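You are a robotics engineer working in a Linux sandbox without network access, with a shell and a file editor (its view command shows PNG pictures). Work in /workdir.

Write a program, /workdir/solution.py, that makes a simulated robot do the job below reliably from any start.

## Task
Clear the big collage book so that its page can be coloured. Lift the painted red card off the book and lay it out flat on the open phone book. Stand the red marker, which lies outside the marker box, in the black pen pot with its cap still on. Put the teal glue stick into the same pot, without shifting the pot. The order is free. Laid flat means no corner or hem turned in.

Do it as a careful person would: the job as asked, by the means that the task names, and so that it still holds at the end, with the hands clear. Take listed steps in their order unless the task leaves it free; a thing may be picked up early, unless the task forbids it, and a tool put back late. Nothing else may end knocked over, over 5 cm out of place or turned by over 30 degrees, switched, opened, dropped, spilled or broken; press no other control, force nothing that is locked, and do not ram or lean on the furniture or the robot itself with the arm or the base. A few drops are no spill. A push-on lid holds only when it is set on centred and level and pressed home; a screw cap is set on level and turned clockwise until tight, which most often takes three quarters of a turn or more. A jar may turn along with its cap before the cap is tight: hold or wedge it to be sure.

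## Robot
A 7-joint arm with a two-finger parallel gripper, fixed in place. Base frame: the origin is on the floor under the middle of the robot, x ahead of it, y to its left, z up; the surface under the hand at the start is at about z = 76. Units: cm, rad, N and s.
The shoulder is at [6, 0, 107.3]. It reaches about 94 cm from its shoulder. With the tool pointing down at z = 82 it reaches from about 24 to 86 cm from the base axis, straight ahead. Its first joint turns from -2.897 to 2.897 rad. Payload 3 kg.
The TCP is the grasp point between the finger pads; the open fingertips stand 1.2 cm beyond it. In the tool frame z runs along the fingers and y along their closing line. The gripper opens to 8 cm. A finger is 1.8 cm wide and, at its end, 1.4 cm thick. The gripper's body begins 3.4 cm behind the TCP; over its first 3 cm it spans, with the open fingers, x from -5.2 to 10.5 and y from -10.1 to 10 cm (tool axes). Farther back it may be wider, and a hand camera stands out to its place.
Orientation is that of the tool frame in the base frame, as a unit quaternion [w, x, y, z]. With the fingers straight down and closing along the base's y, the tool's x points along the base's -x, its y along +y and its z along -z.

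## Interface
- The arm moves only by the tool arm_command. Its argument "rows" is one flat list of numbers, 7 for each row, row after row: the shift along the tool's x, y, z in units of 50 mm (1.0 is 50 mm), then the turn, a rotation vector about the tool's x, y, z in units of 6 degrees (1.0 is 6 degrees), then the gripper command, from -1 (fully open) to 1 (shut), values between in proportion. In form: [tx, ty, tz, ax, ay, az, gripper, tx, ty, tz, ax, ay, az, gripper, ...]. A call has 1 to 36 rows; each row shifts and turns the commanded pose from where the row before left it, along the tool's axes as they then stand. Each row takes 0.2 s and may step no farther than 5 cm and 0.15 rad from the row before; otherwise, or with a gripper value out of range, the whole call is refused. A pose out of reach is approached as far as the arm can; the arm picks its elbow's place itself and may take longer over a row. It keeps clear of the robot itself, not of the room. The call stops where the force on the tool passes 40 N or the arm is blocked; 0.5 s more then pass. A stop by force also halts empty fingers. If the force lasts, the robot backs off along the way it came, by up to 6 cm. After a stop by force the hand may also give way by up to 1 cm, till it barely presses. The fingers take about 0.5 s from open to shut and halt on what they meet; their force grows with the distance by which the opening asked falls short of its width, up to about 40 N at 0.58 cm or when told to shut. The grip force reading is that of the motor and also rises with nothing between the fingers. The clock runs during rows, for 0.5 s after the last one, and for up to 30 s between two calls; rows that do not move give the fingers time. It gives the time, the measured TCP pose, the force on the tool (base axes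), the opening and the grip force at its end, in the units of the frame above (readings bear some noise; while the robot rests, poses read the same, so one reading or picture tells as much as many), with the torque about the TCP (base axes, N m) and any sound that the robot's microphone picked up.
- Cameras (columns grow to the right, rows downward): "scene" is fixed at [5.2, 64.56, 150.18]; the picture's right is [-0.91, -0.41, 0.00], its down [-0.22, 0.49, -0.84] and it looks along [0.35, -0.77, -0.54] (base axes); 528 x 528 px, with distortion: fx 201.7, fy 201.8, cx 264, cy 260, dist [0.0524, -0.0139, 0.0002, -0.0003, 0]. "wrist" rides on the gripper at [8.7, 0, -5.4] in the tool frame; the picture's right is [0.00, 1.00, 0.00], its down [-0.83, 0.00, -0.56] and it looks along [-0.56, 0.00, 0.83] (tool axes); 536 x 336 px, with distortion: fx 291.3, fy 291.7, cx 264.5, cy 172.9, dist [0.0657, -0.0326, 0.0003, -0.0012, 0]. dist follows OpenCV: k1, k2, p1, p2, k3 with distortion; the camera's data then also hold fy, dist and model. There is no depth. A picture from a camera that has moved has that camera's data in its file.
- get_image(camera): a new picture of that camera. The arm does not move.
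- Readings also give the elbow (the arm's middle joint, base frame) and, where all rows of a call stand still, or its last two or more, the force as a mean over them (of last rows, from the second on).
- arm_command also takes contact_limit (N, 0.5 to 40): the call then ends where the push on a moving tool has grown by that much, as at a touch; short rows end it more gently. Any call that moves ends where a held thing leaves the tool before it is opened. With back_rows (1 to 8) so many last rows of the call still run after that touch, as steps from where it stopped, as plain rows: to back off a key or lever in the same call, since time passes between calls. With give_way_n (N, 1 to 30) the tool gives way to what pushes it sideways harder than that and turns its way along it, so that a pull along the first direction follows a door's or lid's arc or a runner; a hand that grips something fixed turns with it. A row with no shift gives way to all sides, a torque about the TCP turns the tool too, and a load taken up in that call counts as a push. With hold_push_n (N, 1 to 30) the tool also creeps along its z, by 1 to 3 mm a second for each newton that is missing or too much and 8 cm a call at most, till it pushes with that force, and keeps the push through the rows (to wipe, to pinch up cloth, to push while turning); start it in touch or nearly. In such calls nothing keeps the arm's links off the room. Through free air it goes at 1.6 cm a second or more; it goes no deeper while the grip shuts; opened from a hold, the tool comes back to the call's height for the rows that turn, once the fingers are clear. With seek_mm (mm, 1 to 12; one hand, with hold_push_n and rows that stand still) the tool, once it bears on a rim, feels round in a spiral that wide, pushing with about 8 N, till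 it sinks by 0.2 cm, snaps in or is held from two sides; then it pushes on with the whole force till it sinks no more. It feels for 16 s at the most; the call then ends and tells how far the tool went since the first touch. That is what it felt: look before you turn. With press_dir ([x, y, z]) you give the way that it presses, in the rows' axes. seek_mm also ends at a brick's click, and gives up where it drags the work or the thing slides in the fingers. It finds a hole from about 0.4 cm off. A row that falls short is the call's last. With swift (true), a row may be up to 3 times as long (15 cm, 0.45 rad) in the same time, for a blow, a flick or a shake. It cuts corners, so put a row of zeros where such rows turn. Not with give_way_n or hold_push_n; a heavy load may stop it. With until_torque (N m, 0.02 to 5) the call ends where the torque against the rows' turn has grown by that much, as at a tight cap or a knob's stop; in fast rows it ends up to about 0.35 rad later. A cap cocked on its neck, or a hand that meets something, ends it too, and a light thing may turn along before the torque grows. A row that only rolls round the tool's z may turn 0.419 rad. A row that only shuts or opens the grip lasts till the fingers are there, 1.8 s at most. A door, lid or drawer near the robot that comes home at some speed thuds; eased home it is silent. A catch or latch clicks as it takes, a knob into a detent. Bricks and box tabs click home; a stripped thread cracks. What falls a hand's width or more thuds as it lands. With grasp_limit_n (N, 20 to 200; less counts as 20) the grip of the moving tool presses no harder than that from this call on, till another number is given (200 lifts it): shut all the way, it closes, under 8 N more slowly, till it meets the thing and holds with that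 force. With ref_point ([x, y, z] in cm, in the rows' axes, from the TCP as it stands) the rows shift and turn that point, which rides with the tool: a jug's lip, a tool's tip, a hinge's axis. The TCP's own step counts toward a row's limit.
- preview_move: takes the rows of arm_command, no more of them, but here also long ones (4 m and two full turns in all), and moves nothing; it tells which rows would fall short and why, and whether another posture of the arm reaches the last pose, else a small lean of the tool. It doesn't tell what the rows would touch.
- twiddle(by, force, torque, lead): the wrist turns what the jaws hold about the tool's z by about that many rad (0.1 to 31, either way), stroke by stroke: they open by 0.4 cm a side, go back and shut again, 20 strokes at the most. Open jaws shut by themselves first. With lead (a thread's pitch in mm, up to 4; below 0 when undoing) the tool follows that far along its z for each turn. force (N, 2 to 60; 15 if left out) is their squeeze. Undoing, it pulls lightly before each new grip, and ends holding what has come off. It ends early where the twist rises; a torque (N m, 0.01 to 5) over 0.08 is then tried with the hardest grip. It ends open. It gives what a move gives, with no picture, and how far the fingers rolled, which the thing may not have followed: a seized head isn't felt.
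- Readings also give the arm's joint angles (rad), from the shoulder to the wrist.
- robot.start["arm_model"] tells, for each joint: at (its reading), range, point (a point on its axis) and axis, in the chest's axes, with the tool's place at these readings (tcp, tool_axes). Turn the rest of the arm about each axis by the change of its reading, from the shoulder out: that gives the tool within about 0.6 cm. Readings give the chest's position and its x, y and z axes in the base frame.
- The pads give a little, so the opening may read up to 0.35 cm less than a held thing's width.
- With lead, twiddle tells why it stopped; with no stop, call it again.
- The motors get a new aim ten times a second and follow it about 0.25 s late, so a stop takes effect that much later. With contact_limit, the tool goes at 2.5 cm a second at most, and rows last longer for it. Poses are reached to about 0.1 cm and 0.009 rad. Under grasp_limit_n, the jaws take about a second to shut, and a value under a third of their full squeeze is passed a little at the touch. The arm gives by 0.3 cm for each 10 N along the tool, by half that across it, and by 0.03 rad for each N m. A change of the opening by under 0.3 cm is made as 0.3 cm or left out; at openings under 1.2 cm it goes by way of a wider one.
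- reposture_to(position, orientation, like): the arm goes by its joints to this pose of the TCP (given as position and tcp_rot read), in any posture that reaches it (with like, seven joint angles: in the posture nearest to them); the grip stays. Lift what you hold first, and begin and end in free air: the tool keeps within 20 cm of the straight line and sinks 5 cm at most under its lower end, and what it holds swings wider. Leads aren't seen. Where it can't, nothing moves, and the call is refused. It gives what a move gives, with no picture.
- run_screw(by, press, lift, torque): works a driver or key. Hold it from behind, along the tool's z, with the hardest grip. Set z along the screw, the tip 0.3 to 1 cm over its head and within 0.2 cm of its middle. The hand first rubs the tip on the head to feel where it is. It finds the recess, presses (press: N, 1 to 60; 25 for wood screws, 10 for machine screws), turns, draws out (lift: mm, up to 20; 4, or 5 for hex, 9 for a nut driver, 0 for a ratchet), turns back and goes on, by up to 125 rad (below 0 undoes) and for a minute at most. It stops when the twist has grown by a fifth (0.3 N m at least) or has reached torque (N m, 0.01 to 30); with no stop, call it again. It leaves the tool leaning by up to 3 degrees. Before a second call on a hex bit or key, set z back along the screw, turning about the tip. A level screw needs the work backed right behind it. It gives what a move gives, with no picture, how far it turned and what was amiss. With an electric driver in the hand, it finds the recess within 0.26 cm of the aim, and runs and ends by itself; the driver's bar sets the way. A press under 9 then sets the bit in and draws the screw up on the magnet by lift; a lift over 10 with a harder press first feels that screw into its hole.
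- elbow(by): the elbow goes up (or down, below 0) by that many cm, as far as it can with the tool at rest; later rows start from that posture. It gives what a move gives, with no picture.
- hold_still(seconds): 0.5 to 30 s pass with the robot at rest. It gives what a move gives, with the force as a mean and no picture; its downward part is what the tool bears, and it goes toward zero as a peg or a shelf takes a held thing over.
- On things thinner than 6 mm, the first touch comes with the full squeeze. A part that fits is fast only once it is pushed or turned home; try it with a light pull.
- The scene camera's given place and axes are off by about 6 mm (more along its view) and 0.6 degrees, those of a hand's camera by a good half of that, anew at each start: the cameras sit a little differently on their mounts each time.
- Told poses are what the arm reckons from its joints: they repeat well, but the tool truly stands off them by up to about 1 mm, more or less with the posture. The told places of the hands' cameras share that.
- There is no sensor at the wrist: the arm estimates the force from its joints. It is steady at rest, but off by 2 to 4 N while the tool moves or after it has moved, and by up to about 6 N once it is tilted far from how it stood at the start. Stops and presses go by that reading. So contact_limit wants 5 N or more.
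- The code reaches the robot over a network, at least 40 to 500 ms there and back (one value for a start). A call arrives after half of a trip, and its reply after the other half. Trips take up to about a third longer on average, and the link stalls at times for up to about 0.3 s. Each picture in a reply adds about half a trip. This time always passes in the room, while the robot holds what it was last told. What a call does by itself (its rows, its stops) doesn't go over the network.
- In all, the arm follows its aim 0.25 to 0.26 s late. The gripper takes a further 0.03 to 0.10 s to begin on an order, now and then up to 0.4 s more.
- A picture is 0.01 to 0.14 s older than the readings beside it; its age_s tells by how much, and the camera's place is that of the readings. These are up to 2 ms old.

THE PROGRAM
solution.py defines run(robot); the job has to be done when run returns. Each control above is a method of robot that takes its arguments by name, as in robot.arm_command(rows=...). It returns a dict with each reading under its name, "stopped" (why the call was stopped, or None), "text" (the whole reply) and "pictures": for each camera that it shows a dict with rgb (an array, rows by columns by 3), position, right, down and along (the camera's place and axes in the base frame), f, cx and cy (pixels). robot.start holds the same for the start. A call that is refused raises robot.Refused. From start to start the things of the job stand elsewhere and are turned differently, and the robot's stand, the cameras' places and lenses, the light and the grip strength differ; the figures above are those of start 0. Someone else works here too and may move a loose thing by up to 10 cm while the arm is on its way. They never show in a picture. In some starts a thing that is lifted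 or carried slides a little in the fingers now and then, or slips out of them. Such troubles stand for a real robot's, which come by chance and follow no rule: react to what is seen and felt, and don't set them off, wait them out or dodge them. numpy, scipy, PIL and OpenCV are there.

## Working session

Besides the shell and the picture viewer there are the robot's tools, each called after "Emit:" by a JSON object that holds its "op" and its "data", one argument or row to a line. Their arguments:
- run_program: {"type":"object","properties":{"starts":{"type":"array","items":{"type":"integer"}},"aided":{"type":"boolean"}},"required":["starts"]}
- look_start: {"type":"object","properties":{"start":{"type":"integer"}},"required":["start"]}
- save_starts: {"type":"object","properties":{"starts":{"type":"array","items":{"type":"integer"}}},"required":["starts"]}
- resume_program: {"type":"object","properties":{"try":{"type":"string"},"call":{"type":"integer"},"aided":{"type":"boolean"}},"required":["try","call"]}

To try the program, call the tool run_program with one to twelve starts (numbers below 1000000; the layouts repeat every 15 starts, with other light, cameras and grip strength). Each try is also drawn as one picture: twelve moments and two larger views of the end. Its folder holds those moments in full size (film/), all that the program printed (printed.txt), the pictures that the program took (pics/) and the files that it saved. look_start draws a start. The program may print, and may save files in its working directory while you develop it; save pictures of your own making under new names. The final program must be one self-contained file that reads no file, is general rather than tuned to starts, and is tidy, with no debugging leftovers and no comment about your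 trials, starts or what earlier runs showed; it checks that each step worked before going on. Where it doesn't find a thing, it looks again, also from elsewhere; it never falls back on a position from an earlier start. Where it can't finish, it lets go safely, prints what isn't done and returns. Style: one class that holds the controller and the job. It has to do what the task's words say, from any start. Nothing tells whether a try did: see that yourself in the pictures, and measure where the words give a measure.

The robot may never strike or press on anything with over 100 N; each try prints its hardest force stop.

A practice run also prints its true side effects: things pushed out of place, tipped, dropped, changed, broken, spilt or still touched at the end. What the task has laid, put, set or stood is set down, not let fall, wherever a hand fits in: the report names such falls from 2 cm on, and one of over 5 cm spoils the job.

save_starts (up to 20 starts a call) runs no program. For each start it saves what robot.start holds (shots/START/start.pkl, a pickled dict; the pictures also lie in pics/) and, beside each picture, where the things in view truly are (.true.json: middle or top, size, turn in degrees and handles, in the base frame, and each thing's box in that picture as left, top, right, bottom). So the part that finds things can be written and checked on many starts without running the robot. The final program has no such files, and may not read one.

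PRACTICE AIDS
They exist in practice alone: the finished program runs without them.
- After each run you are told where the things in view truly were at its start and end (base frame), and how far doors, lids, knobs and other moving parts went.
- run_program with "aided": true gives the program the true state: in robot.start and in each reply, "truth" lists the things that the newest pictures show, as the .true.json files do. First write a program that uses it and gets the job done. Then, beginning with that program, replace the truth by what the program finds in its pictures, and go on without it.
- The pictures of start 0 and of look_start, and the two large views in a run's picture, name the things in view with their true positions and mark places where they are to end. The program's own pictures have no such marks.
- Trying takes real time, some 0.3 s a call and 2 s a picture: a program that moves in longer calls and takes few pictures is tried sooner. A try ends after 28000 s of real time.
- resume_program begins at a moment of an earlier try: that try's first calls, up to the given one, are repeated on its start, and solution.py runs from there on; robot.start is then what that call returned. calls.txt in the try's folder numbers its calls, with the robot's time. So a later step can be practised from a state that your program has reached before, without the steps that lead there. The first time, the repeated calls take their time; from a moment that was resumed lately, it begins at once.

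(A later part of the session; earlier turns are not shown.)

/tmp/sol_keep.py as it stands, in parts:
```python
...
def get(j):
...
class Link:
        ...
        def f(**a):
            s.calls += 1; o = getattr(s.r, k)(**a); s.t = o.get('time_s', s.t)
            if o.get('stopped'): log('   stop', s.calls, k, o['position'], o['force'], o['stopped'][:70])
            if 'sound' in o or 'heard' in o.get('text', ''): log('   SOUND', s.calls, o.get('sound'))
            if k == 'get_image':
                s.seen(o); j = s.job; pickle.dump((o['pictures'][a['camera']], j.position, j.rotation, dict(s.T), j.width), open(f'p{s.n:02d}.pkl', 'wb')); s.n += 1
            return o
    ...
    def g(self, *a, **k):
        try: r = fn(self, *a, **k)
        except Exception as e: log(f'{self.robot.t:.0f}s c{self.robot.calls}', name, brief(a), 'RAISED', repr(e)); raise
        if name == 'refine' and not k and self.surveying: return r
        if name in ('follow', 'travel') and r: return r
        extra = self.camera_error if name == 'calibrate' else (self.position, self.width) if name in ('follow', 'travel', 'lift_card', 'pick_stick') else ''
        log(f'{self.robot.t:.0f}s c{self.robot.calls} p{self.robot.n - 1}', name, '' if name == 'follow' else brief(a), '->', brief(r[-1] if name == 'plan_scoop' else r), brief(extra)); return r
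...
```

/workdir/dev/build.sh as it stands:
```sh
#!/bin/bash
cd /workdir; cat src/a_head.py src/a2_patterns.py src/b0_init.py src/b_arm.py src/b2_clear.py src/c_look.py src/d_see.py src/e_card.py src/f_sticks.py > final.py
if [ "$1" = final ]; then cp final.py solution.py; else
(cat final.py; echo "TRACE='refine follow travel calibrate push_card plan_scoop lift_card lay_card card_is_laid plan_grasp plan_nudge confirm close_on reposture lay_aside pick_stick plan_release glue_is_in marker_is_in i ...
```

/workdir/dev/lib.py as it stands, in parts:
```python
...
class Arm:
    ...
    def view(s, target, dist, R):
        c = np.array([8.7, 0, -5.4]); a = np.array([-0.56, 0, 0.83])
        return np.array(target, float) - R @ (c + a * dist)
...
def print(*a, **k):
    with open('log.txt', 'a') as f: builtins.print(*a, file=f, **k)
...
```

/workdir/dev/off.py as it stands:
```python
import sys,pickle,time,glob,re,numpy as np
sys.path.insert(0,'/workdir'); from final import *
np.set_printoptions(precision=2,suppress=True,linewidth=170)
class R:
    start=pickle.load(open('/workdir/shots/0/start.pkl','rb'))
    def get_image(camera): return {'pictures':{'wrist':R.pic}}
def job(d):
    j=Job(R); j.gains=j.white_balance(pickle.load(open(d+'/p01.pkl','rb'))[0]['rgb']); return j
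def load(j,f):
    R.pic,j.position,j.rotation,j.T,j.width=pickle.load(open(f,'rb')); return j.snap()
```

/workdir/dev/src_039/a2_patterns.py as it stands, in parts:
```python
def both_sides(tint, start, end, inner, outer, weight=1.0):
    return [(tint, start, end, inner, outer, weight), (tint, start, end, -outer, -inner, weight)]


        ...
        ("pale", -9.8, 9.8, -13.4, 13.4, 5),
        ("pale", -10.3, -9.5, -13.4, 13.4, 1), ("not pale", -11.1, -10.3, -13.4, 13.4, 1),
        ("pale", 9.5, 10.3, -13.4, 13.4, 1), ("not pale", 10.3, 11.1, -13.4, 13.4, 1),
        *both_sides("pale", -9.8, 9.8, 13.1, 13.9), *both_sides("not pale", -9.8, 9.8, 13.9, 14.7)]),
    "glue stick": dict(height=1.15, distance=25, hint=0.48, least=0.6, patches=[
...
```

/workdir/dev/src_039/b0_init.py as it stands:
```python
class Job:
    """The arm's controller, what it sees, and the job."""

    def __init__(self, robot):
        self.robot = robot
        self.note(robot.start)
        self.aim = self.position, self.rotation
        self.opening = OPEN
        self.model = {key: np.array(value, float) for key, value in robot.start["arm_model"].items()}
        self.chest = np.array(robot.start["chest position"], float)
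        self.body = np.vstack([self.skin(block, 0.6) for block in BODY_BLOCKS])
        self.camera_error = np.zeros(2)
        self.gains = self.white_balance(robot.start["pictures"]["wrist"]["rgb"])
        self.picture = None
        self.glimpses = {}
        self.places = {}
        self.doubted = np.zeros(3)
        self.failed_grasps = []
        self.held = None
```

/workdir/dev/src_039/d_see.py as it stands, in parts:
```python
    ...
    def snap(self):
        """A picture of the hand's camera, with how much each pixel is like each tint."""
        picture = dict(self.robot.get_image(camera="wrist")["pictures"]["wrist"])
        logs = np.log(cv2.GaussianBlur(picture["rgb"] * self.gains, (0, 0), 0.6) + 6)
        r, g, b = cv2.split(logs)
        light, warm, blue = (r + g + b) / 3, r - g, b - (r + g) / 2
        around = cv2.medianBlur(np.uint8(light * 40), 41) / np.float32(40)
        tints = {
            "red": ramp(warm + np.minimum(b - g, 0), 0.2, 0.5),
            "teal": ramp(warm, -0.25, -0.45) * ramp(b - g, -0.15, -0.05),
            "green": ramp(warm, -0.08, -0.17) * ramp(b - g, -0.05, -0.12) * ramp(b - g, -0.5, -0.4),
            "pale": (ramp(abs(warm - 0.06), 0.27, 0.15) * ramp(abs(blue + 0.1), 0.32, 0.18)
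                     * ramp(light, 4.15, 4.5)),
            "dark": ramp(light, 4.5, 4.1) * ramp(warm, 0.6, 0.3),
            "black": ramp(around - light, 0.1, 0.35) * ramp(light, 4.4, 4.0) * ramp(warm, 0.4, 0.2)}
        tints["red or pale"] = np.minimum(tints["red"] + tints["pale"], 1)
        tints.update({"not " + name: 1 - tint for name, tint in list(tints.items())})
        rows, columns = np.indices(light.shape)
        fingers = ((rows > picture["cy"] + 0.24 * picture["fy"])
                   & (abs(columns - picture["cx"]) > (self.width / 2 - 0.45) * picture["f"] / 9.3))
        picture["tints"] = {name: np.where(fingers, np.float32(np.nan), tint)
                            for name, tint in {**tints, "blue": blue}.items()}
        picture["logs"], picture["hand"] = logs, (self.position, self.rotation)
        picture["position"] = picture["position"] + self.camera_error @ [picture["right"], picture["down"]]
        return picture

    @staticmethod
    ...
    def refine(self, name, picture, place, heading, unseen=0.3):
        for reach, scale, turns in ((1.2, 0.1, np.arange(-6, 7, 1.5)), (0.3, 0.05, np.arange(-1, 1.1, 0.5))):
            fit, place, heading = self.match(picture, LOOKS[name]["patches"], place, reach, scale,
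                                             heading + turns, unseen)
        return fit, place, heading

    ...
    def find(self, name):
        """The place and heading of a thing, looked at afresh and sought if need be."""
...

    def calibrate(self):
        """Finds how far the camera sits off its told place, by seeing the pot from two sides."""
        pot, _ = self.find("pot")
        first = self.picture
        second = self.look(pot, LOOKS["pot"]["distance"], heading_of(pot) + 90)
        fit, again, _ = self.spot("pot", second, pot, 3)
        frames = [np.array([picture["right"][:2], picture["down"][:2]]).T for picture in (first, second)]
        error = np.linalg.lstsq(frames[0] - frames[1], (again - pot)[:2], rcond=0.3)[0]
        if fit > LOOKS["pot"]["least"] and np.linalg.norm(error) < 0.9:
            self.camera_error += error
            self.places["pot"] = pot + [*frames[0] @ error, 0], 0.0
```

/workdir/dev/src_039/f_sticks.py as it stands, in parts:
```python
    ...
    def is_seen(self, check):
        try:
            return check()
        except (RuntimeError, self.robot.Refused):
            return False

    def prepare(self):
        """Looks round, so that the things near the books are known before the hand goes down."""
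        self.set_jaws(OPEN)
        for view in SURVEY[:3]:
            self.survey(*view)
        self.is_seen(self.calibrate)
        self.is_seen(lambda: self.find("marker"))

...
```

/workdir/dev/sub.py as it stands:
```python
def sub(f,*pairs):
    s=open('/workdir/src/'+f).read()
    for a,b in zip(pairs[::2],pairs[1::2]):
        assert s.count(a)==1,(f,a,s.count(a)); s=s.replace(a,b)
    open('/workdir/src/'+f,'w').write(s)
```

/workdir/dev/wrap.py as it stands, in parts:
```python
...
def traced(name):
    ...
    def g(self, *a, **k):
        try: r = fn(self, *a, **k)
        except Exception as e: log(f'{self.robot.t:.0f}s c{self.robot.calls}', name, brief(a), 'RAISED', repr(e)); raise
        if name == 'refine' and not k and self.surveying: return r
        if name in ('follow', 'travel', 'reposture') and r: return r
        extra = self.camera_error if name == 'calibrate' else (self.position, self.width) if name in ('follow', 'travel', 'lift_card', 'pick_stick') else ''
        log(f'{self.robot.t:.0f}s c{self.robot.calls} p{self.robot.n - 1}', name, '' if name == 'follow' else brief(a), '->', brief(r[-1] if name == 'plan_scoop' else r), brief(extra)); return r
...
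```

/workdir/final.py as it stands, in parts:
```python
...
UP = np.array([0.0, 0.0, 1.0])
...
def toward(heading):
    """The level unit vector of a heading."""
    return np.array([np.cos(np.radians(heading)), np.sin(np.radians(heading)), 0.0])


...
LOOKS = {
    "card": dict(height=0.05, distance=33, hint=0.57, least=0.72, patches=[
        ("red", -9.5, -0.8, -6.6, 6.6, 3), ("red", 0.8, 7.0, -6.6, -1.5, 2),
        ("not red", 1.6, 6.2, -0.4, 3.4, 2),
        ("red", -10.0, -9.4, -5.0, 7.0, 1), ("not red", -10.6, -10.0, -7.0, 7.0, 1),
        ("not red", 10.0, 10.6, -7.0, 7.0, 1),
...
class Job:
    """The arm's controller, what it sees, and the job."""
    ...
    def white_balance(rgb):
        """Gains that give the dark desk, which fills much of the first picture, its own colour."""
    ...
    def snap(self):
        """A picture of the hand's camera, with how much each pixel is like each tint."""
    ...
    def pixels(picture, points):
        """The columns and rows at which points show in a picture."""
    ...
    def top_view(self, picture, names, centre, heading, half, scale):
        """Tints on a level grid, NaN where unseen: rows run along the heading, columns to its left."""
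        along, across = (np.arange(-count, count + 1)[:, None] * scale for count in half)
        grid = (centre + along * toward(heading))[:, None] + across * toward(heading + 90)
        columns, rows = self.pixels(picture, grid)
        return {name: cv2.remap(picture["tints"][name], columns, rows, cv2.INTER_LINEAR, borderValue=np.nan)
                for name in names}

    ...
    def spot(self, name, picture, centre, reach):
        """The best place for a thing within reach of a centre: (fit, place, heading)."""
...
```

View /workdir/dev/m.png

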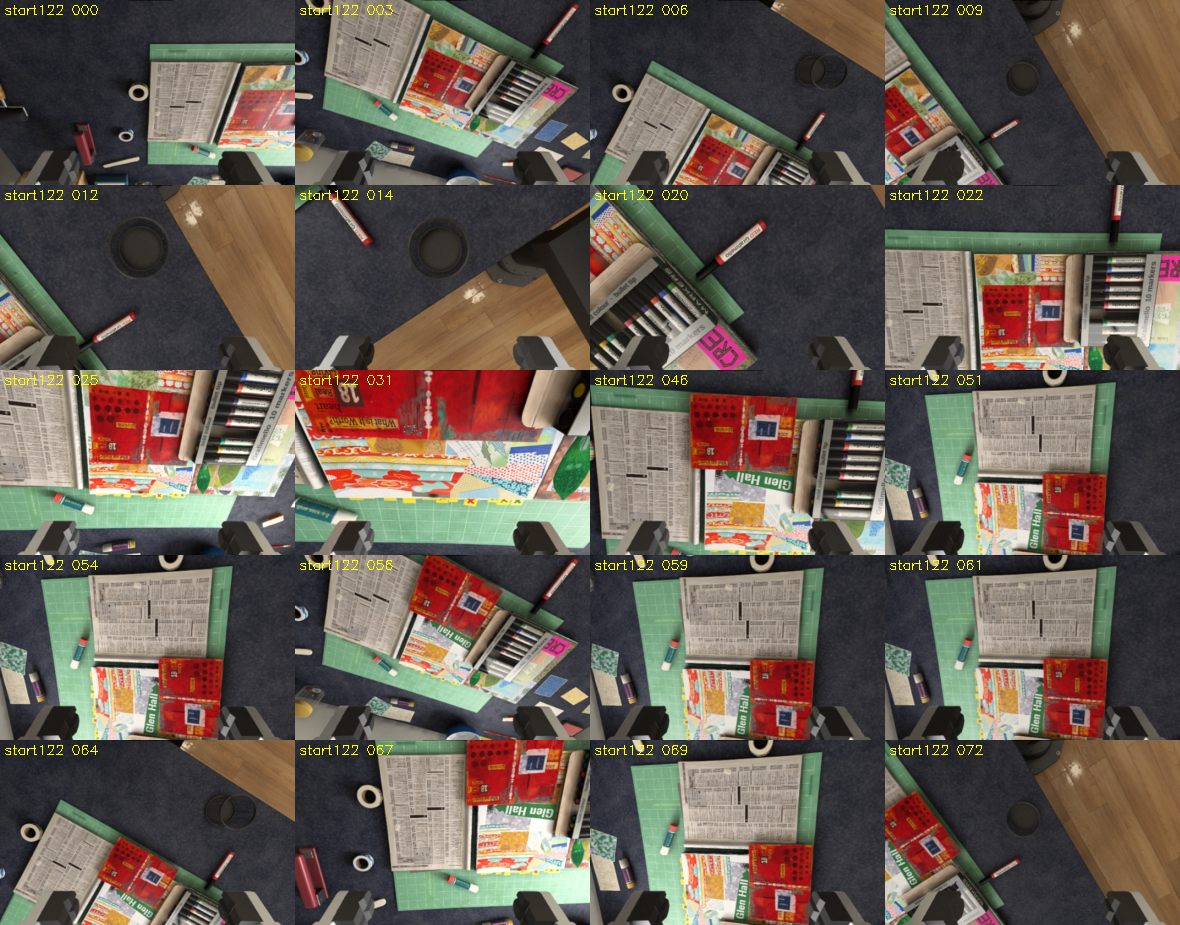

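```bash
cd /workdir; cat runs/040_start122/pics/051_wrist.json; echo; cat > dev/pn.py <<'EOF'
exec(open('/workdir/dev/off.py').read())
import json
def rd(f): return cv2.imread(f)[:,:,::-1].copy()
def pjob(d):
    j=Job(R); j.gains=j.white_balance(rd(d+'/pics/000_wrist.png')); return j
def pload(j,f,width=8.0):
    p=json.load(open(f[:-4]+'.json')); p['rgb']=rd(f)
    for k in ('position','right','down','along'): p[k]=np.array(p[k],float)
    R.pic=p; j.width=width; return j.snap()
EOF
python3 - <<'EOF'
exec(open('/workdir/dev/pn.py').read())
d='runs/040_start122'; j=pjob(d); print('gains',j.gains)
for n in ('003','051','054','059','069'):
    p=pload(j,f'{d}/pics/{n}_wrist.png'); c=np.array([65.1,10.6,77.])
    print(n,j.spot('phone book',p,c,14))
    v=j.top_view(p,['pale'],c,0,(40,25),0.3)['pale']; col,row=j.pixels(p,c+np.random.uniform(-8,8,(1,500,3))*[1,1,0])
    L=cv2.remap(p['logs'],col,row,cv2.INTER_LINEAR)[0]; r,g,b=L.T
    print('   pale',np.nanmean(v),'light',np.percentile(L.mean(1),[10,50,90]),'warm',np.percentile(r-g,[10,50,90]),'blue',np.percentile(b-(r+g)/2,[10,50,90]))
p=pload(j,f'{d}/pics/054_wrist.png')
cv2.imwrite('dev/m.png',np.hstack([np.uint8(np.clip(p['rgb']*j.gains,0,255))[:,:,::-1],cv2.cvtColor(np.uint8(np.nan_to_num(p['tints']['pale'])*255),8)]))
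EOF
```

```text
{"position": [57.0, 8.95, 116.13], "right": [-0.981, 0.0243, -0.1927], "down": [-0.0164, 0.9782, 0.2069], "along": [0.1935, 0.2062, -0.9592], "f": 291.3, "cx": 264.5, "cy": 172.9, "fy": 291.7, "dist": [0.0657, -0.0326, 0.0003, -0.0012, 0], "model": "radial", "age_s": 0.045}
gains [1.09 1.11 1.1 ]
003 (0.753219485282898, array([64.76, 10.14, 77.  ]), 89.0)
   pale 0.9896883 light [4.97 5.08 5.18] warm [0.05 0.06 0.07] blue [-0.14 -0.11 -0.1 ]
051 (0.7581974267959595, array([64.85,  9.78, 77.  ]), 88.5)
   pale 0.9902177 light [5.04 5.17 5.26] warm [0.05 0.06 0.07] blue [-0.13 -0.11 -0.1 ]
054 (0.7622368931770325, array([64.8 ,  9.78, 77.  ]), 88.5)
   pale 0.99134296 light [5.07 5.2  5.3 ] warm [0.05 0.06 0.07] blue [-0.13 -0.11 -0.1 ]
059 (0.7609398365020752, array([64.85,  9.83, 77.  ]), 88.5)
   pale 0.9890729 light [5.02 5.13 5.23] warm [0.05 0.06 0.07] blue [-0.13 -0.11 -0.1 ]
069 (0.7596869468688965, array([64.8 ,  9.78, 77.  ]), 88.5)
   pale 0.99124193 light [5.08 5.21 5.32] warm [0.05 0.06 0.07] blue [-0.13 -0.11 -0.1 ]
```

View /workdir/dev/m.png

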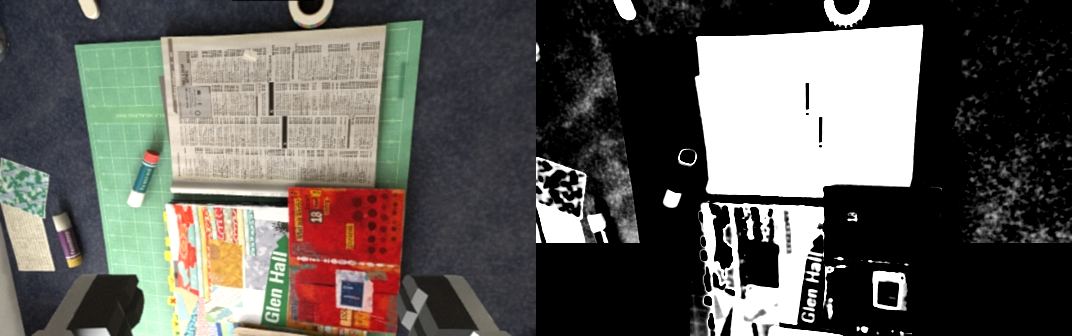

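```bash
cd /workdir; cat > dev/pb.py <<'EOF'
exec(open('/workdir/dev/pn.py').read())
def shares(j,p,name,place,h):
    out=[]
    for t,u0,u1,v0,v1,w in LOOKS[name]['patches']:
        c=place+toward(h)*(u0+u1)/2+toward(h+90)*(v0+v1)/2
        out.append(np.nanmean(j.top_view(p,[t],c,h,(int((u1-u0)/.1),int((v1-v0)/.1)),.05)[t]))
    return np.array(out)
def extent(j,p,place,h):
    v=j.top_view(p,['pale'],place,h,(280,340),.05)['pale']
    a=np.nanmedian(v[:,200:480],1); b=np.nanmedian(v[140:420],0)
    def run(x,m):
        i=m
        while i>0 and (x[i]>.5 or x[i-8]>.5 and abs(i-m)<150): i-=1
        k=m
        while k<len(x)-1 and (x[k]>.5 or abs(k-m)<150): k+=1
        return (i-m)*.05,(k-m)*.05
    return np.array([*run(a,280),*run(b,340)])
if __name__=='__main__':
  for d in sorted(glob.glob('runs/039_*')+glob.glob('runs/040_*')):
    j=pjob(d); off={0:(5,-15),2:(0,-5),3:(0,-5),4:(0,10),12:(5,-5),14:(0,5)}.get(int(d[-3:])%15,(0,0)); c=np.array([65.1+off[0],15.5+off[1],77.])
    for f in sorted(glob.glob(d+'/pics/*wrist.png'))[9:16]:
        m=json.load(open(f[:-4]+'.json'))
        if abs(m['position'][2]-116.1)<1.5 and abs(m['right'][0])>.9:
            p=pload(j,f); fit,pl,h=j.spot('phone book',p,c,5); print(d[-3:],f[-13:-10],'%.2f'%fit,(pl-c)[:2],h,shares(j,p,'phone book',pl,h),extent(j,p,pl,h),m['f']); break
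EOF
python3 dev/pb.py
```

```text
108 051 0.87 [0.33 0.07] 89.5 [0.97 1.   0.87 0.6  0.7  0.92 0.99 0.76 0.66] [-10.4   10.65 -14.25  14.15] 291.3
109 047 0.91 [ 0.02 -0.13] 89.0 [0.96 0.96 0.93 0.62 0.91 0.89 0.91 0.95 0.87] [-10.3   10.4  -13.95  14.  ] 291.3
110 047 0.87 [-0.38  0.17] 89.5 [0.97 0.99 0.89 0.6  0.69 0.93 0.99 0.8  0.66] [-10.35  10.65 -14.2   14.1 ] 291.3
111 051 0.87 [-0.13 -0.22] 89.5 [0.97 0.99 0.85 0.62 0.69 0.94 0.99 0.71 0.69] [-10.4   10.65 -14.2   14.2 ] 291.3
112 047 0.91 [-0.21  0.43] 89.0 [0.97 0.95 0.93 0.6  0.95 0.9  0.91 0.96 0.82] [-10.3   10.35 -14.    13.95] 291.3
113 048 0.85 [0.38 0.22] 89.5 [0.98 0.98 0.86 0.6  0.61 0.96 1.   0.68 0.58] [-10.4   10.75 -14.3   14.2 ] 291.3
114 049 0.89 [0.18 0.12] 89.5 [0.98 0.98 0.88 0.61 0.73 0.94 0.98 0.9  0.68] [-10.35  10.65 -14.15  14.  ] 291.3
115 049 0.89 [0.04 0.37] 89.0 [0.98 0.98 0.91 0.61 0.83 0.96 0.98 0.84 0.66] [-10.35  10.45 -14.25  14.05] 291.3
116 047 0.90 [0.09 0.57] 269.0 [0.96 0.61 0.85 0.97 0.91 0.95 0.89 0.79 0.94] [-10.4   10.35 -14.    14.05] 291.3
117 047 0.90 [-0.    0.63] 89.0 [0.95 0.97 0.92 0.58 0.98 0.78 0.74 0.99 0.96] [-10.35  10.25 -13.75  13.85] 291.3
118 051 0.83 [ 0.18 -0.13] 90.0 [0.95 0.99 0.87 0.61 0.65 0.91 1.   0.57 0.57] [-10.4   10.75 -14.3   14.3 ] 291.3
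119 048 0.91 [-0.07  0.28] 89.5 [0.97 0.97 0.9  0.59 0.9  0.88 0.89 0.98 0.88] [-10.35  10.4  -13.95  13.9 ] 291.3
121 049 0.87 [ 0.47 -0.14] 269.5 [0.96 0.61 0.73 0.99 0.86 0.99 0.9  0.69 0.8 ] [-10.6  10.4 -14.1  14.2] 291.3
122 051 0.76 [-0.25 -0.72] 88.5 [0.98 0.96 0.95 0.61 0.38 0.95 1.   0.4  0.26] [-10.3  11.2 -14.6  14.4] 291.3
```

```bash
cd /workdir; cat > dev/cam.py <<'EOF'
exec(open('/workdir/dev/pn.py').read())
from scipy.optimize import least_squares
sift=cv2.SIFT_create(1500)
def proj(m,e,P):
    A=np.array([m['right'],m['down'],m['along']]); A=A/np.linalg.norm(A,axis=1,keepdims=True)
    q=((P-m['position'])@A.T-e[:3])@Rotation.from_rotvec(np.radians(e[3:6])).as_matrix()
    return q
def rays(m,e,uv):
    K=np.array([[m['f']*(1+e[6]/100),0,m['cx']],[0,m['fy']*(1+e[6]/100),m['cy']],[0,0,1]])
    n=cv2.undistortPoints(uv[:,None].astype(float),K,np.array(m['dist'],float))[:,0]
    A=np.array([m['right'],m['down'],m['along']]); A=A/np.linalg.norm(A,axis=1,keepdims=True)
    d=np.c_[n,np.ones(len(n))]@Rotation.from_rotvec(np.radians(e[3:6])).as_matrix().T@A
    return np.array(m['position'])+e[:3]@A,d
def ground(m,e,uv,z):
    o,d=rays(m,e,uv); return (o+d*((z-o[2])/d[:,2])[:,None])[:,:2]
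for d in sys.argv[1:]:
    off={0:(5,-15),2:(0,-5),3:(0,-5),4:(0,10),12:(5,-5),14:(0,5)}.get(int(d.split('start')[1])%15,(0,0)); c=np.array([65.1+off[0],14.6+off[1]])
    V=[]
    for f in sorted(glob.glob(d+'/pics/*wrist.png'))[:14]:
        m=json.load(open(f[:-4]+'.json')); k,de=sift.detectAndCompute(cv2.resize(cv2.imread(f,0),None,fx=2,fy=2),None)
        uv=(np.array([x.pt for x in k])+.5)/2-.5; g=ground(m,np.zeros(7),uv,77.); ok=(np.abs(g-c)<[13,8.5]).all(1)&(uv[:,1]<240)
        if ok.sum()>20: V.append((m,uv[ok],de[ok],g[ok]))
    M=[]
    for a,b in itertools.combinations(V,2):
        mm=[x for x,y in cv2.BFMatcher().knnMatch(a[2],b[2],k=2) if x.distance<.75*y.distance and np.linalg.norm(a[3][x.queryIdx]-b[3][x.trainIdx])<2.5]
        if len(mm)>6: M.append((a[0],a[1][[x.queryIdx for x in mm]],b[0],b[1][[x.trainIdx for x in mm]]))
    res=lambda e: np.r_[np.concatenate([(ground(a,e,u,77.)-ground(b,e,v,77.)).ravel() for a,u,b,v in M]),e*0.01]
    s=least_squares(res,np.zeros(7),loss='soft_l1',f_scale=.05)
    print(d[5:],len(V),sum(len(m[1]) for m in M),'shift',s.x[:3],'turn',s.x[3:6],'f%% %.1f'%s.x[6],'res %.3f from %.3f'%(np.median(np.abs(s.fun)),np.median(np.abs(res(np.zeros(7))))))
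EOF
python3 dev/cam.py runs/039_* runs/040_*
```

```text
039_start108 8 452 shift [ 0.28 -0.04 -0.05] turn [-0.01  0.05  0.22] f% 0.2 res 0.030 from 0.113
039_start109 9 573 shift [ 0.09  0.03 -0.49] turn [-0.27  0.06 -0.25] f% 0.1 res 0.028 from 0.206
039_start110 7 347 shift [-0.41 -0.21 -0.12] turn [-0.1   0.03  0.3 ] f% 0.4 res 0.032 from 0.185
039_start111 6 249 shift [-0.32  0.21 -0.06] turn [-0.02  0.2   0.17] f% 0.6 res 0.032 from 0.099
039_start112 8 510 shift [-0.32 -0.31 -0.44] turn [-0.11  0.26 -0.39] f% 0.1 res 0.037 from 0.112
039_start113 11 757 shift [ 0.12 -0.1   0.11] turn [ 0.24  0.23 -0.1 ] f% 0.3 res 0.025 from 0.166
039_start114 9 766 shift [ 0.02 -0.04 -0.23] turn [ 0.12  0.21 -0.04] f% 0.1 res 0.030 from 0.068
039_start115 12 475 shift [-0.24 -0.16 -0.14] turn [ 0.1   0.37 -0.29] f% 0.2 res 0.030 from 0.112
039_start116 6 240 shift [-0.41 -0.23 -0.63] turn [ 0.26  0.51 -0.07] f% 0.2 res 0.030 from 0.121
039_start117 8 336 shift [ 0.1  -0.25 -0.92] turn [-0.06 -0.14 -0.37] f% -0.0 res 0.029 from 0.136
039_start118 9 509 shift [-0.18 -0.26  0.59] turn [-0.37  0.09  0.28] f% -0.1 res 0.053 from 0.168
039_start119 11 741 shift [-0.05 -0.22 -0.69] turn [-0.11 -0.13 -0.05] f% 0.5 res 0.028 from 0.138
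040_start120 6 220 shift [-0.15  0.58  0.45] turn [-0.38 -0.06  0.34] f% -0.3 res 0.022 from 0.090
040_start121 9 528 shift [0.11 0.26 0.  ] turn [0.06 0.36 0.21] f% -0.4 res 0.046 from 0.164
040_start122 9 1243 shift [-0.22 -0.12  1.19] turn [-0.41  0.16 -0.25] f% -0.3 res 0.028 from 0.166
```

```bash
cd /workdir; cat > /tmp/ed.py <<'EOF'
exec(open('/workdir/dev/sub.py').read())
sub('a2_patterns.py','''        ("pale", -10.3, -9.5, -13.4, 13.4, 1), ("not pale", -11.1, -10.3, -13.4, 13.4, 1),
        ("pale", 9.5, 10.3, -13.4, 13.4, 1), ("not pale", 10.3, 11.1, -13.4, 13.4, 1),
        *both_sides("pale", -9.8, 9.8, 13.1, 13.9), *both_sides("not pale", -9.8, 9.8, 13.9, 14.7)]),''',
'''        ("pale", -10.5, -9.7, -13.4, 13.4, 1), ("not pale", -11.3, -10.5, -13.4, 13.4, 1),
        ("pale", 9.7, 10.5, -13.4, 13.4, 1), ("not pale", 10.5, 11.3, -13.4, 13.4, 1),
        *both_sides("pale", -9.8, 9.8, 13.4, 14.2), *both_sides("not pale", -9.8, 9.8, 14.2, 15.0)]),''')
sub('b0_init.py','self.camera_error = np.zeros(2)','self.camera_error = np.zeros(3)')
sub('d_see.py','''        picture["position"] = picture["position"] + self.camera_error @ [picture["right"], picture["down"]]
        return picture
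''','''        return self.displaced(picture, self.camera_error)

    @staticmethod
    def displaced(picture, error):
        """The picture with its camera's place shifted to the right, down and along its view."""
        axes = [picture["right"], picture["down"], picture["along"]]
        return {**picture, "position": picture["position"] + np.dot(error, axes)}
''','''    def calibrate(self):
        """Finds how far the camera sits off its told place, by seeing the pot from two sides."""
''','''    def calibrate_depth(self):
        """Finds how far the camera sits off along its view, by how large the phone book shows."""
        place, heading = self.find("phone book")
        errors = np.outer(np.linspace(-2.4, 2.4, 25), [0, 0, 1])
        fits = [self.refine("phone book", self.displaced(self.picture, error), place, heading)[0]
                for error in errors]
        self.camera_error += errors[np.argmax(fits)]

    def calibrate_across(self):
        """Finds how far the camera sits off across its view, by seeing the pot from two sides."""
''','self.camera_error += error\n','self.camera_error[:2] += error\n')
sub('f_sticks.py','        self.is_seen(self.calibrate)\n','        self.is_seen(self.calibrate_depth)\n        self.is_seen(self.calibrate_across)\n')
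EOF
python3 /tmp/ed.py; sed -i 's/travel calibrate push/travel calibrate_depth calibrate_across push/' dev/build.sh; sed -i "s/name == 'calibrate'/name.startswith('calibrate')/" dev/wrap.py; dev/build.sh final
python3 dev/cam.py runs/035_* runs/039_* runs/040_* > dev/cam.txt
cat > dev/pb2.py <<'EOF'
exec(open('/workdir/dev/pn.py').read())
OFF={0:(5,-15),2:(0,-5),3:(0,-5),4:(0,10),12:(5,-5),14:(0,5)}
for l in open('dev/cam.txt'):
    d='runs/'+l.split()[0]; e=np.array(re.search(r'shift \[(.*?)\]',l)[1].split(),float)
    j=pjob(d); off=OFF.get(int(d.split('start')[1])%15,(0,0)); c=np.array([65.1+off[0],15.5+off[1],77.])
    for f in sorted(glob.glob(d+'/pics/*wrist.png'))[9:18]:
        m=json.load(open(f[:-4]+'.json'))
        if abs(m['along']@(c-m['position'])-40)<1.5 and abs(m['right'][0])>.9:
            p=pload(j,f); fit,pl,h=j.spot('phone book',p,c,5); t=time.time()
            E=np.linspace(-2.4,2.4,25); F=np.array([j.refine('phone book',j.displaced(p,[0,0,x]),pl,h)[0] for x in E])
            print(d[5:],'fit %.2f best %.2f'%(fit,F.max()),'depth %.1f sift %.2f diff %.2f'%(E[F.argmax()],e[2],E[F.argmax()]-e[2]),F[np.clip(F.argmax()+np.array([-9,-6,-3,-1,1,3,6,9]),0,24)],'%.1fs'%(time.time()-t)); break
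EOF
python3 dev/pb2.py
```

```text
035_start100 fit 0.91 best 0.91 depth 0.2 sift 0.42 diff -0.22 [0.74 0.8  0.87 0.91 0.91 0.89 0.82 0.75] 3.0s
035_start101 fit 0.89 best 0.92 depth -0.6 sift -0.24 diff -0.36 [0.76 0.82 0.88 0.91 0.92 0.89 0.82 0.76] 3.7s
035_start102 fit 0.88 best 0.91 depth 0.6 sift 0.78 diff -0.18 [0.75 0.82 0.88 0.91 0.9  0.87 0.79 0.71] 3.3s
035_start103 fit 0.91 best 0.91 depth 0.0 sift -0.04 diff 0.04 [0.77 0.83 0.89 0.91 0.91 0.88 0.8  0.74] 3.2s
035_start104 fit 0.91 best 0.91 depth 0.0 sift 0.71 diff -0.71 [0.74 0.8  0.87 0.9  0.91 0.88 0.82 0.73] 3.5s
035_start106 fit 0.90 best 0.91 depth -0.4 sift -0.09 diff -0.31 [0.75 0.82 0.88 0.91 0.91 0.88 0.81 0.73] 3.3s
035_start107 fit 0.82 best 0.91 depth -1.2 sift -0.73 diff -0.47 [0.81 0.81 0.87 0.9  0.91 0.89 0.82 0.74] 3.7s
035_start96 fit 0.92 best 0.92 depth -0.2 sift 0.19 diff -0.39 [0.75 0.81 0.88 0.91 0.92 0.89 0.82 0.75] 3.5s
035_start97 fit 0.85 best 0.91 depth -1.0 sift -0.77 diff -0.23 [0.79 0.82 0.88 0.91 0.91 0.89 0.82 0.75] 3.6s
035_start98 fit 0.89 best 0.91 depth 0.6 sift 0.48 diff 0.12 [0.76 0.83 0.89 0.91 0.91 0.87 0.79 0.73] 3.8s
035_start99 fit 0.90 best 0.91 depth 0.4 sift 0.52 diff -0.12 [0.76 0.82 0.89 0.91 0.9  0.87 0.79 0.73] 3.6s
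039_start108 fit 0.90 best 0.91 depth -0.2 sift -0.05 diff -0.15 [0.74 0.8  0.87 0.9  0.91 0.88 0.81 0.73] 3.4s
039_start109 fit 0.87 best 0.91 depth -0.8 sift -0.49 diff -0.31 [0.77 0.81 0.88 0.91 0.91 0.89 0.82 0.74] 2.9s
039_start110 fit 0.91 best 0.91 depth -0.2 sift -0.12 diff -0.08 [0.75 0.81 0.88 0.9  0.91 0.88 0.81 0.73] 3.2s
039_start111 fit 0.91 best 0.91 depth -0.2 sift -0.06 diff -0.14 [0.74 0.8  0.87 0.9  0.91 0.89 0.82 0.74] 2.9s
039_start112 fit 0.86 best 0.91 depth -0.8 sift -0.44 diff -0.36 [0.77 0.82 0.88 0.91 0.91 0.88 0.82 0.75] 2.5s
039_start113 fit 0.91 best 0.91 depth 0.0 sift 0.11 diff -0.11 [0.75 0.81 0.88 0.91 0.91 0.89 0.82 0.75] 2.6s
039_start114 fit 0.91 best 0.91 depth -0.2 sift -0.23 diff 0.03 [0.77 0.83 0.89 0.91 0.91 0.87 0.8  0.73] 2.5s
039_start115 fit 0.91 best 0.92 depth -0.4 sift -0.14 diff -0.26 [0.76 0.82 0.88 0.91 0.91 0.89 0.83 0.76] 2.5s
039_start116 fit 0.88 best 0.91 depth -0.6 sift -0.63 diff 0.03 [0.74 0.81 0.88 0.9  0.9  0.88 0.81 0.73] 2.5s
039_start117 fit 0.81 best 0.90 depth -1.2 sift -0.92 diff -0.28 [0.81 0.81 0.87 0.9  0.9  0.88 0.81 0.73] 2.3s
039_start118 fit 0.90 best 0.90 depth 0.2 sift 0.59 diff -0.39 [0.74 0.81 0.87 0.9  0.9  0.87 0.79 0.72] 2.4s
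039_start119 fit 0.86 best 0.91 depth -0.8 sift -0.69 diff -0.11 [0.78 0.82 0.88 0.91 0.91 0.88 0.81 0.74] 2.7s
040_start121 fit 0.90 best 0.90 depth -0.2 sift 0.00 diff -0.20 [0.75 0.81 0.87 0.9  0.9  0.87 0.8  0.72] 2.7s
040_start122 fit 0.86 best 0.91 depth 0.8 sift 1.19 diff -0.39 [0.74 0.81 0.88 0.91 0.91 0.88 0.8  0.75] 3.0s
```

```bash
cd /workdir; cat > /tmp/ed.py <<'EOF'
exec(open('/workdir/dev/sub.py').read())
sub('a2_patterns.py','''        ("pale", -10.5, -9.7, -13.4, 13.4, 1), ("not pale", -11.3, -10.5, -13.4, 13.4, 1),
        ("pale", 9.7, 10.5, -13.4, 13.4, 1), ("not pale", 10.5, 11.3, -13.4, 13.4, 1),
        *both_sides("pale", -9.8, 9.8, 13.4, 14.2), *both_sides("not pale", -9.8, 9.8, 14.2, 15.0)]),''',
'''        ("pale", -10.4, -9.6, -13.4, 13.4, 1), ("not pale", -11.2, -10.4, -13.4, 13.4, 1),
        ("pale", 9.6, 10.4, -13.4, 13.4, 1), ("not pale", 10.4, 11.2, -13.4, 13.4, 1),
        *both_sides("pale", -9.8, 9.8, 13.35, 14.15), *both_sides("not pale", -9.8, 9.8, 14.15, 14.95)]),''')
EOF
python3 /tmp/ed.py; dev/build.sh final
cat > dev/pb3.py <<'EOF'
exec(open('/workdir/dev/pn.py').read())
cv2.setNumThreads(1)
OFF={0:(5,-15),2:(0,-5),3:(0,-5),4:(0,10),12:(5,-5),14:(0,5)}
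def one(l):
    d='runs/'+l.split()[0]; e=np.array(re.search(r'shift \[(.*?)\]',l)[1].split(),float)
    j=pjob(d); off=np.array([*OFF.get(int(d.split('start')[1])%15,(0,0)),0]); c=np.array([65.1,15.5,77.])+off
    Fs=sorted(glob.glob(d+'/pics/*wrist.png')); M=[json.load(open(f[:-4]+'.json')) for f in Fs]
    def aimed(t,dist,tol=2.5):
        out=[]
        for f,m in zip(Fs,M):
            q=t-m['position']; sight=np.linalg.norm(q); A=np.array([m['right'],m['down'],m['along']]); x=A@q
            if abs(sight-dist)<1.2 and abs(x[0])<tol and abs(x[1]/x[2]+0.18)*dist<tol: out.append(f)
        return out
    pb=aimed(c,40)
    if not pb: return None
    p=pload(j,pb[0]); fit,pl,h=j.spot('phone book',p,c,5)
    E=np.linspace(-2.4,2.4,25); dep=E[np.argmax([j.refine('phone book',j.displaced(p,[0,0,x]),pl,h)[0] for x in E])]
    res={}
    for mode,dd in (('old',0),('new',dep)):
        j.camera_error=np.array([0,0,dd],float)
        a,b=pload(j,Fs[4]),pload(j,Fs[5]); A=np.array([a['right'],a['down'],a['along']]); g=a['position']+A.T@[0,-.18,1]*31.5; g[2]=76.4
        f1,pot,_=j.spot('pot',a,g,8); f2,again,_=j.spot('pot',b,pot,3)
        fr=[np.array([q['right'][:2],q['down'][:2]]).T for q in (a,b)]; er=np.linalg.lstsq(fr[0]-fr[1],(again-pot)[:2],rcond=.3)[0]
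        if np.linalg.norm(er)<.9: j.camera_error[:2]+=er; pot=pot+[*fr[0]@er,0]
        r={'pot':(f1,0,0),'err':tuple(j.camera_error)}
        for name,t in (('card',[65,38.2,78.2]),('marker',[41.95,55,76.9]),('glue stick',[83.6,23.8,77.15]),('collage book',[51.3,38.7,78.15]),('phone book',[65.1,15.5,77])):
            t=np.array(t)+off; fs=aimed(t,LOOKS[name]['distance'])
            if fs: fit,pl,h=j.spot(name,pload(j,fs[0]),t,4); r[name]=(fit,*(pl-t)[:2])
        fs=aimed(pot,32,1.5)[3:]
        r['pot min']=(min(j.spot('pot',pload(j,f),pot,3)[0] for f in fs[-4:]),0,0)
        res[mode]=r
    return d[5:],dep-e[2],res
from multiprocessing import Pool
with Pool(2) as P: out=[o for o in P.map(one,list(open('dev/cam.txt'))) if o]
print('depth diff',np.mean([o[1] for o in out]),np.std([o[1] for o in out]),len(out))
for name in ('pot','pot min','card','marker','glue stick','collage book','phone book'):
    for mode in ('old','new'):
        a=np.array([o[2][mode][name] for o in out if name in o[2][mode]])
        if len(a): print('%-13s'%name,mode,len(a),'fit min %.2f mean %.2f'%(a[:,0].min(),a[:,0].mean()),'pos mean',a[:,1:].mean(0),'std',a[:,1:].std(0),'maxdev',np.abs(a[:,1:]-a[:,1:].mean(0)).max(0))
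for o in out:
    if o[0][-3:] in ('122','102','117','107'):
        for mode in ('old','new'): print(o[0],mode,{k:np.round(v,2).tolist() for k,v in o[2][mode].items()})
EOF
time OMP_NUM_THREADS=1 OPENBLAS_NUM_THREADS=1 python3 dev/pb3.py
```

```text
depth diff -0.012962962962963087 0.22125592379288528 27
pot           old 27 fit min 0.57 mean 0.78 pos mean [0. 0.] std [0. 0.] maxdev [0. 0.]
pot           new 27 fit min 0.73 mean 0.79 pos mean [0. 0.] std [0. 0.] maxdev [0. 0.]
pot min       old 27 fit min 0.39 mean 0.67 pos mean [0. 0.] std [0. 0.] maxdev [0. 0.]
pot min       new 27 fit min 0.49 mean 0.68 pos mean [0. 0.] std [0. 0.] maxdev [0. 0.]
card          old 27 fit min 0.83 mean 0.87 pos mean [-0.02  0.08] std [0.09 0.16] maxdev [0.2 0.4]
card          new 27 fit min 0.87 mean 0.88 pos mean [-0.03  0.06] std [0.08 0.1 ] maxdev [0.15 0.29]
marker        old 27 fit min 0.85 mean 0.92 pos mean [ 0.27 -0.13] std [0.11 0.07] maxdev [0.25 0.15]
marker        new 27 fit min 0.91 mean 0.92 pos mean [ 0.25 -0.12] std [0.08 0.08] maxdev [0.23 0.15]
glue stick    old 27 fit min 0.82 mean 0.86 pos mean [0.21 0.35] std [0.08 0.09] maxdev [0.19 0.16]
glue stick    new 27 fit min 0.84 mean 0.86 pos mean [0.19 0.35] std [0.08 0.07] maxdev [0.2  0.18]
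collage book  old 27 fit min 0.86 mean 0.89 pos mean [ 0.07 -0.03] std [0.11 0.21] maxdev [0.29 0.51]
collage book  new 27 fit min 0.86 mean 0.89 pos mean [ 0.06 -0.04] std [0.1 0.1] maxdev [0.29 0.29]
phone book    old 27 fit min 0.82 mean 0.89 pos mean [0.09 0.08] std [0.11 0.14] maxdev [0.29 0.25]
phone book    new 27 fit min 0.90 mean 0.91 pos mean [0.09 0.09] std [0.11 0.12] maxdev [0.25 0.22]
035_start102 old {'pot': [0.65, 0.0, 0.0], 'err': [0.21, 0.49, 0.0], 'card': [0.88, 0.03, -0.22], 'marker': [0.88, 0.32, -0.17], 'glue stick': [0.82, 0.34, 0.21], 'collage book': [0.9, 0.18, -0.47], 'phone book': [0.86, 0.17, -0.13], 'pot min': [0.62, 0.0, 0.0]}
035_start102 new {'pot': [0.84, 0.0, 0.0], 'err': [0.27, 0.14, 0.8], 'card': [0.88, -0.08, 0.02], 'marker': [0.92, 0.22, -0.23], 'glue stick': [0.85, 0.19, 0.26], 'collage book': [0.9, -0.02, -0.12], 'phone book': [0.9, 0.12, -0.13], 'pot min': [0.82, 0.0, 0.0]}
035_start107 old {'pot': [0.85, 0.0, 0.0], 'err': [-0.29, 0.2, 0.0], 'card': [0.85, -0.08, 0.32], 'marker': [0.94, 0.17, -0.02], 'glue stick': [0.89, 0.02, 0.48], 'collage book': [0.87, -0.04, 0.33], 'phone book': [0.86, -0.02, 0.33], 'pot min': [0.62, 0.0, 0.0]}
035_start107 new {'pot': [0.8, 0.0, 0.0], 'err': [-0.28, 0.35, -0.8], 'card': [0.88, -0.18, 0.17], 'marker': [0.92, 0.02, -0.03], 'glue stick': [0.87, -0.01, 0.43], 'collage book': [0.87, -0.07, 0.03], 'phone book': [0.91, -0.07, 0.23], 'pot min': [0.57, 0.0, 0.0]}
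039_start117 old {'pot': [0.84, 0.0, 0.0], 'err': [0.01, -0.4, 0.0], 'card': [0.83, 0.03, 0.42], 'marker': [0.95, 0.37, 0.03], 'glue stick': [0.87, 0.26, 0.5], 'collage book': [0.9, -0.07, 0.47], 'phone book': [0.83, -0.02, 0.28], 'pot min': [0.68, 0.0, 0.0]}
039_start117 new {'pot': [0.8, 0.0, 0.0], 'err': [0.05, -0.22, -1.0], 'card': [0.88, -0.08, 0.22], 'marker': [0.93, 0.17, 0.03], 'glue stick': [0.84, 0.24, 0.46], 'collage book': [0.9, -0.03, 0.18], 'phone book': [0.9, -0.07, 0.18], 'pot min': [0.68, 0.0, 0.0]}
040_start122 old {'pot': [0.57, 0.0, 0.0], 'err': [-0.07, 0.36, 0.0], 'card': [0.87, -0.17, -0.13], 'marker': [0.85, 0.02, -0.17], 'glue stick': [0.83, 0.11, 0.19], 'collage book': [0.88, 0.08, -0.33], 'phone book': [0.82, -0.13, -0.17], 'pot min': [0.39, 0.0, 0.0]}
040_start122 new {'pot': [0.78, 0.0, 0.0], 'err': [-0.17, 0.11, 1.0], 'card': [0.88, -0.13, 0.02], 'marker': [0.91, 0.17, -0.23], 'glue stick': [0.86, 0.09, 0.25], 'collage book': [0.88, 0.04, -0.06], 'phone book': [0.91, 0.02, -0.02], 'pot min': [0.49, 0.0, 0.0]}
real	1m25.742s
user	2m27.233s
sys	0m5.563s
```

```bash
cd /workdir; cat > dev/neg.py <<'EOF'
exec(open('/workdir/dev/pn.py').read())
cv2.setNumThreads(1)
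OFF={0:(5,-15),2:(0,-5),3:(0,-5),4:(0,10),12:(5,-5),14:(0,5)}
POT={3:(31.1,18.4),4:(28.1,29.7),5:(36.9,39.6),6:(35.4,17.7),7:(38.2,45.7),8:(41.1,17.2),9:(41.1,26.5),10:(35.3,18.2),11:(39.7,47.5),12:(45.8,15.8),13:(30.3,19.2),14:(39.7,27.4),0:(32.3,12.5),1:(36.4,29.1),2:(27.3,40)}
def one(l):
    d='runs/'+l.split()[0]; e=np.array(re.search(r'shift \[(.*?)\]',l)[1].split(),float); L=int(d.split('start')[1])%15
    j=pjob(d); j.camera_error=e; off=np.array([*OFF.get(L,(0,0)),0]); pot=np.array([*POT[L],76.4]); pb=np.array([65.1,15.5,77.])+off
    Fs=sorted(glob.glob(d+'/pics/*wrist.png')); pos=[];neg=[];negb=[]
    if len(Fs)>80: Fs=Fs[:40]+Fs[40::5]
    for f in Fs:
        m=json.load(open(f[:-4]+'.json')); A=np.array([m['right'],m['down'],m['along']]); ray=A.T@[0,-.18,1]
        if m['position'][2]<98 or ray[2]>-.75: continue
        g=m['position']+ray*(76.4-m['position'][2])/ray[2]; p=pload(j,f); dist=np.linalg.norm(g-m['position'])
        if np.linalg.norm(g-pot)<3 and dist<35: pos.append((j.spot('pot',p,pot,3)[0],f))
        for s in ([0,0,0],[12,12,0],[-12,12,0],[12,-12,0],[-12,-12,0]):
            fit,pl,_=j.spot('pot',p,g+s,8)
            if np.linalg.norm(pl-pot)>9: neg.append((fit,f,pl-off))
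        if dist>36 and np.linalg.norm(g-pb)>22:
            fit,pl,_=j.spot('phone book',p,g+UP*.6,14)
            if np.linalg.norm(pl-pb)>10: negb.append((fit,f,pl-off))
    return pos,neg,negb
from multiprocessing import Pool
with Pool(2) as P: out=P.map(one,list(open('dev/cam.txt')),1)
k=lambda x:x[0]
for i,(t,rev) in enumerate((('pot true',False),('pot false',True),('book false',True))):
    a=sorted(sum((o[i] for o in out),[]),key=k,reverse=rev); print(t,len(a))
    for x in a[:7]: print('  %.2f'%x[0],*x[1:])
EOF
time OMP_NUM_THREADS=1 OPENBLAS_NUM_THREADS=1 python3 dev/neg.py
```

```text
pot true 234
  0.50 runs/040_start122/pics/756_wrist.png
  0.51 runs/040_start122/pics/614_wrist.png
  0.53 runs/040_start122/pics/790_wrist.png
  0.53 runs/040_start122/pics/471_wrist.png
  0.54 runs/040_start122/pics/579_wrist.png
  0.54 runs/040_start122/pics/649_wrist.png
  0.55 runs/040_start122/pics/685_wrist.png
pot false 3197
  0.28 runs/040_start120/pics/015_wrist.png [15.85 22.48 76.4 ]
  0.28 runs/040_start122/pics/119_wrist.png [ 51.78 -47.89  76.4 ]
  0.26 runs/035_start105/pics/014_wrist.png [15.84 22.56 76.4 ]
  0.25 runs/035_start107/pics/014_wrist.png [17.99 30.77 76.4 ]
  0.24 runs/035_start106/pics/009_wrist.png [15.8  35.53 76.4 ]
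  0.24 runs/040_start122/pics/355_wrist.png [14.69 35.74 76.4 ]
  0.23 runs/040_start122/pics/113_wrist.png [14.48 36.52 76.4 ]
book false 100
  0.73 runs/040_start120/pics/059_wrist.png [61.55 59.74 77.  ]
  0.71 runs/040_start120/pics/049_wrist.png [61.31 59.38 77.  ]
  0.70 runs/040_start120/pics/062_wrist.png [61.43 59.4  77.  ]
  0.70 runs/035_start105/pics/049_wrist.png [62.84 59.63 77.  ]
  0.70 runs/035_start105/pics/055_wrist.png [61.4  59.67 77.  ]
  0.68 runs/035_start105/pics/047_wrist.png [71.86 65.79 77.  ]
  0.68 runs/040_start122/pics/086_wrist.png [71.46 66.   77.  ]
real	1m23.399s
user	2m23.548s
sys	0m1.480s
```

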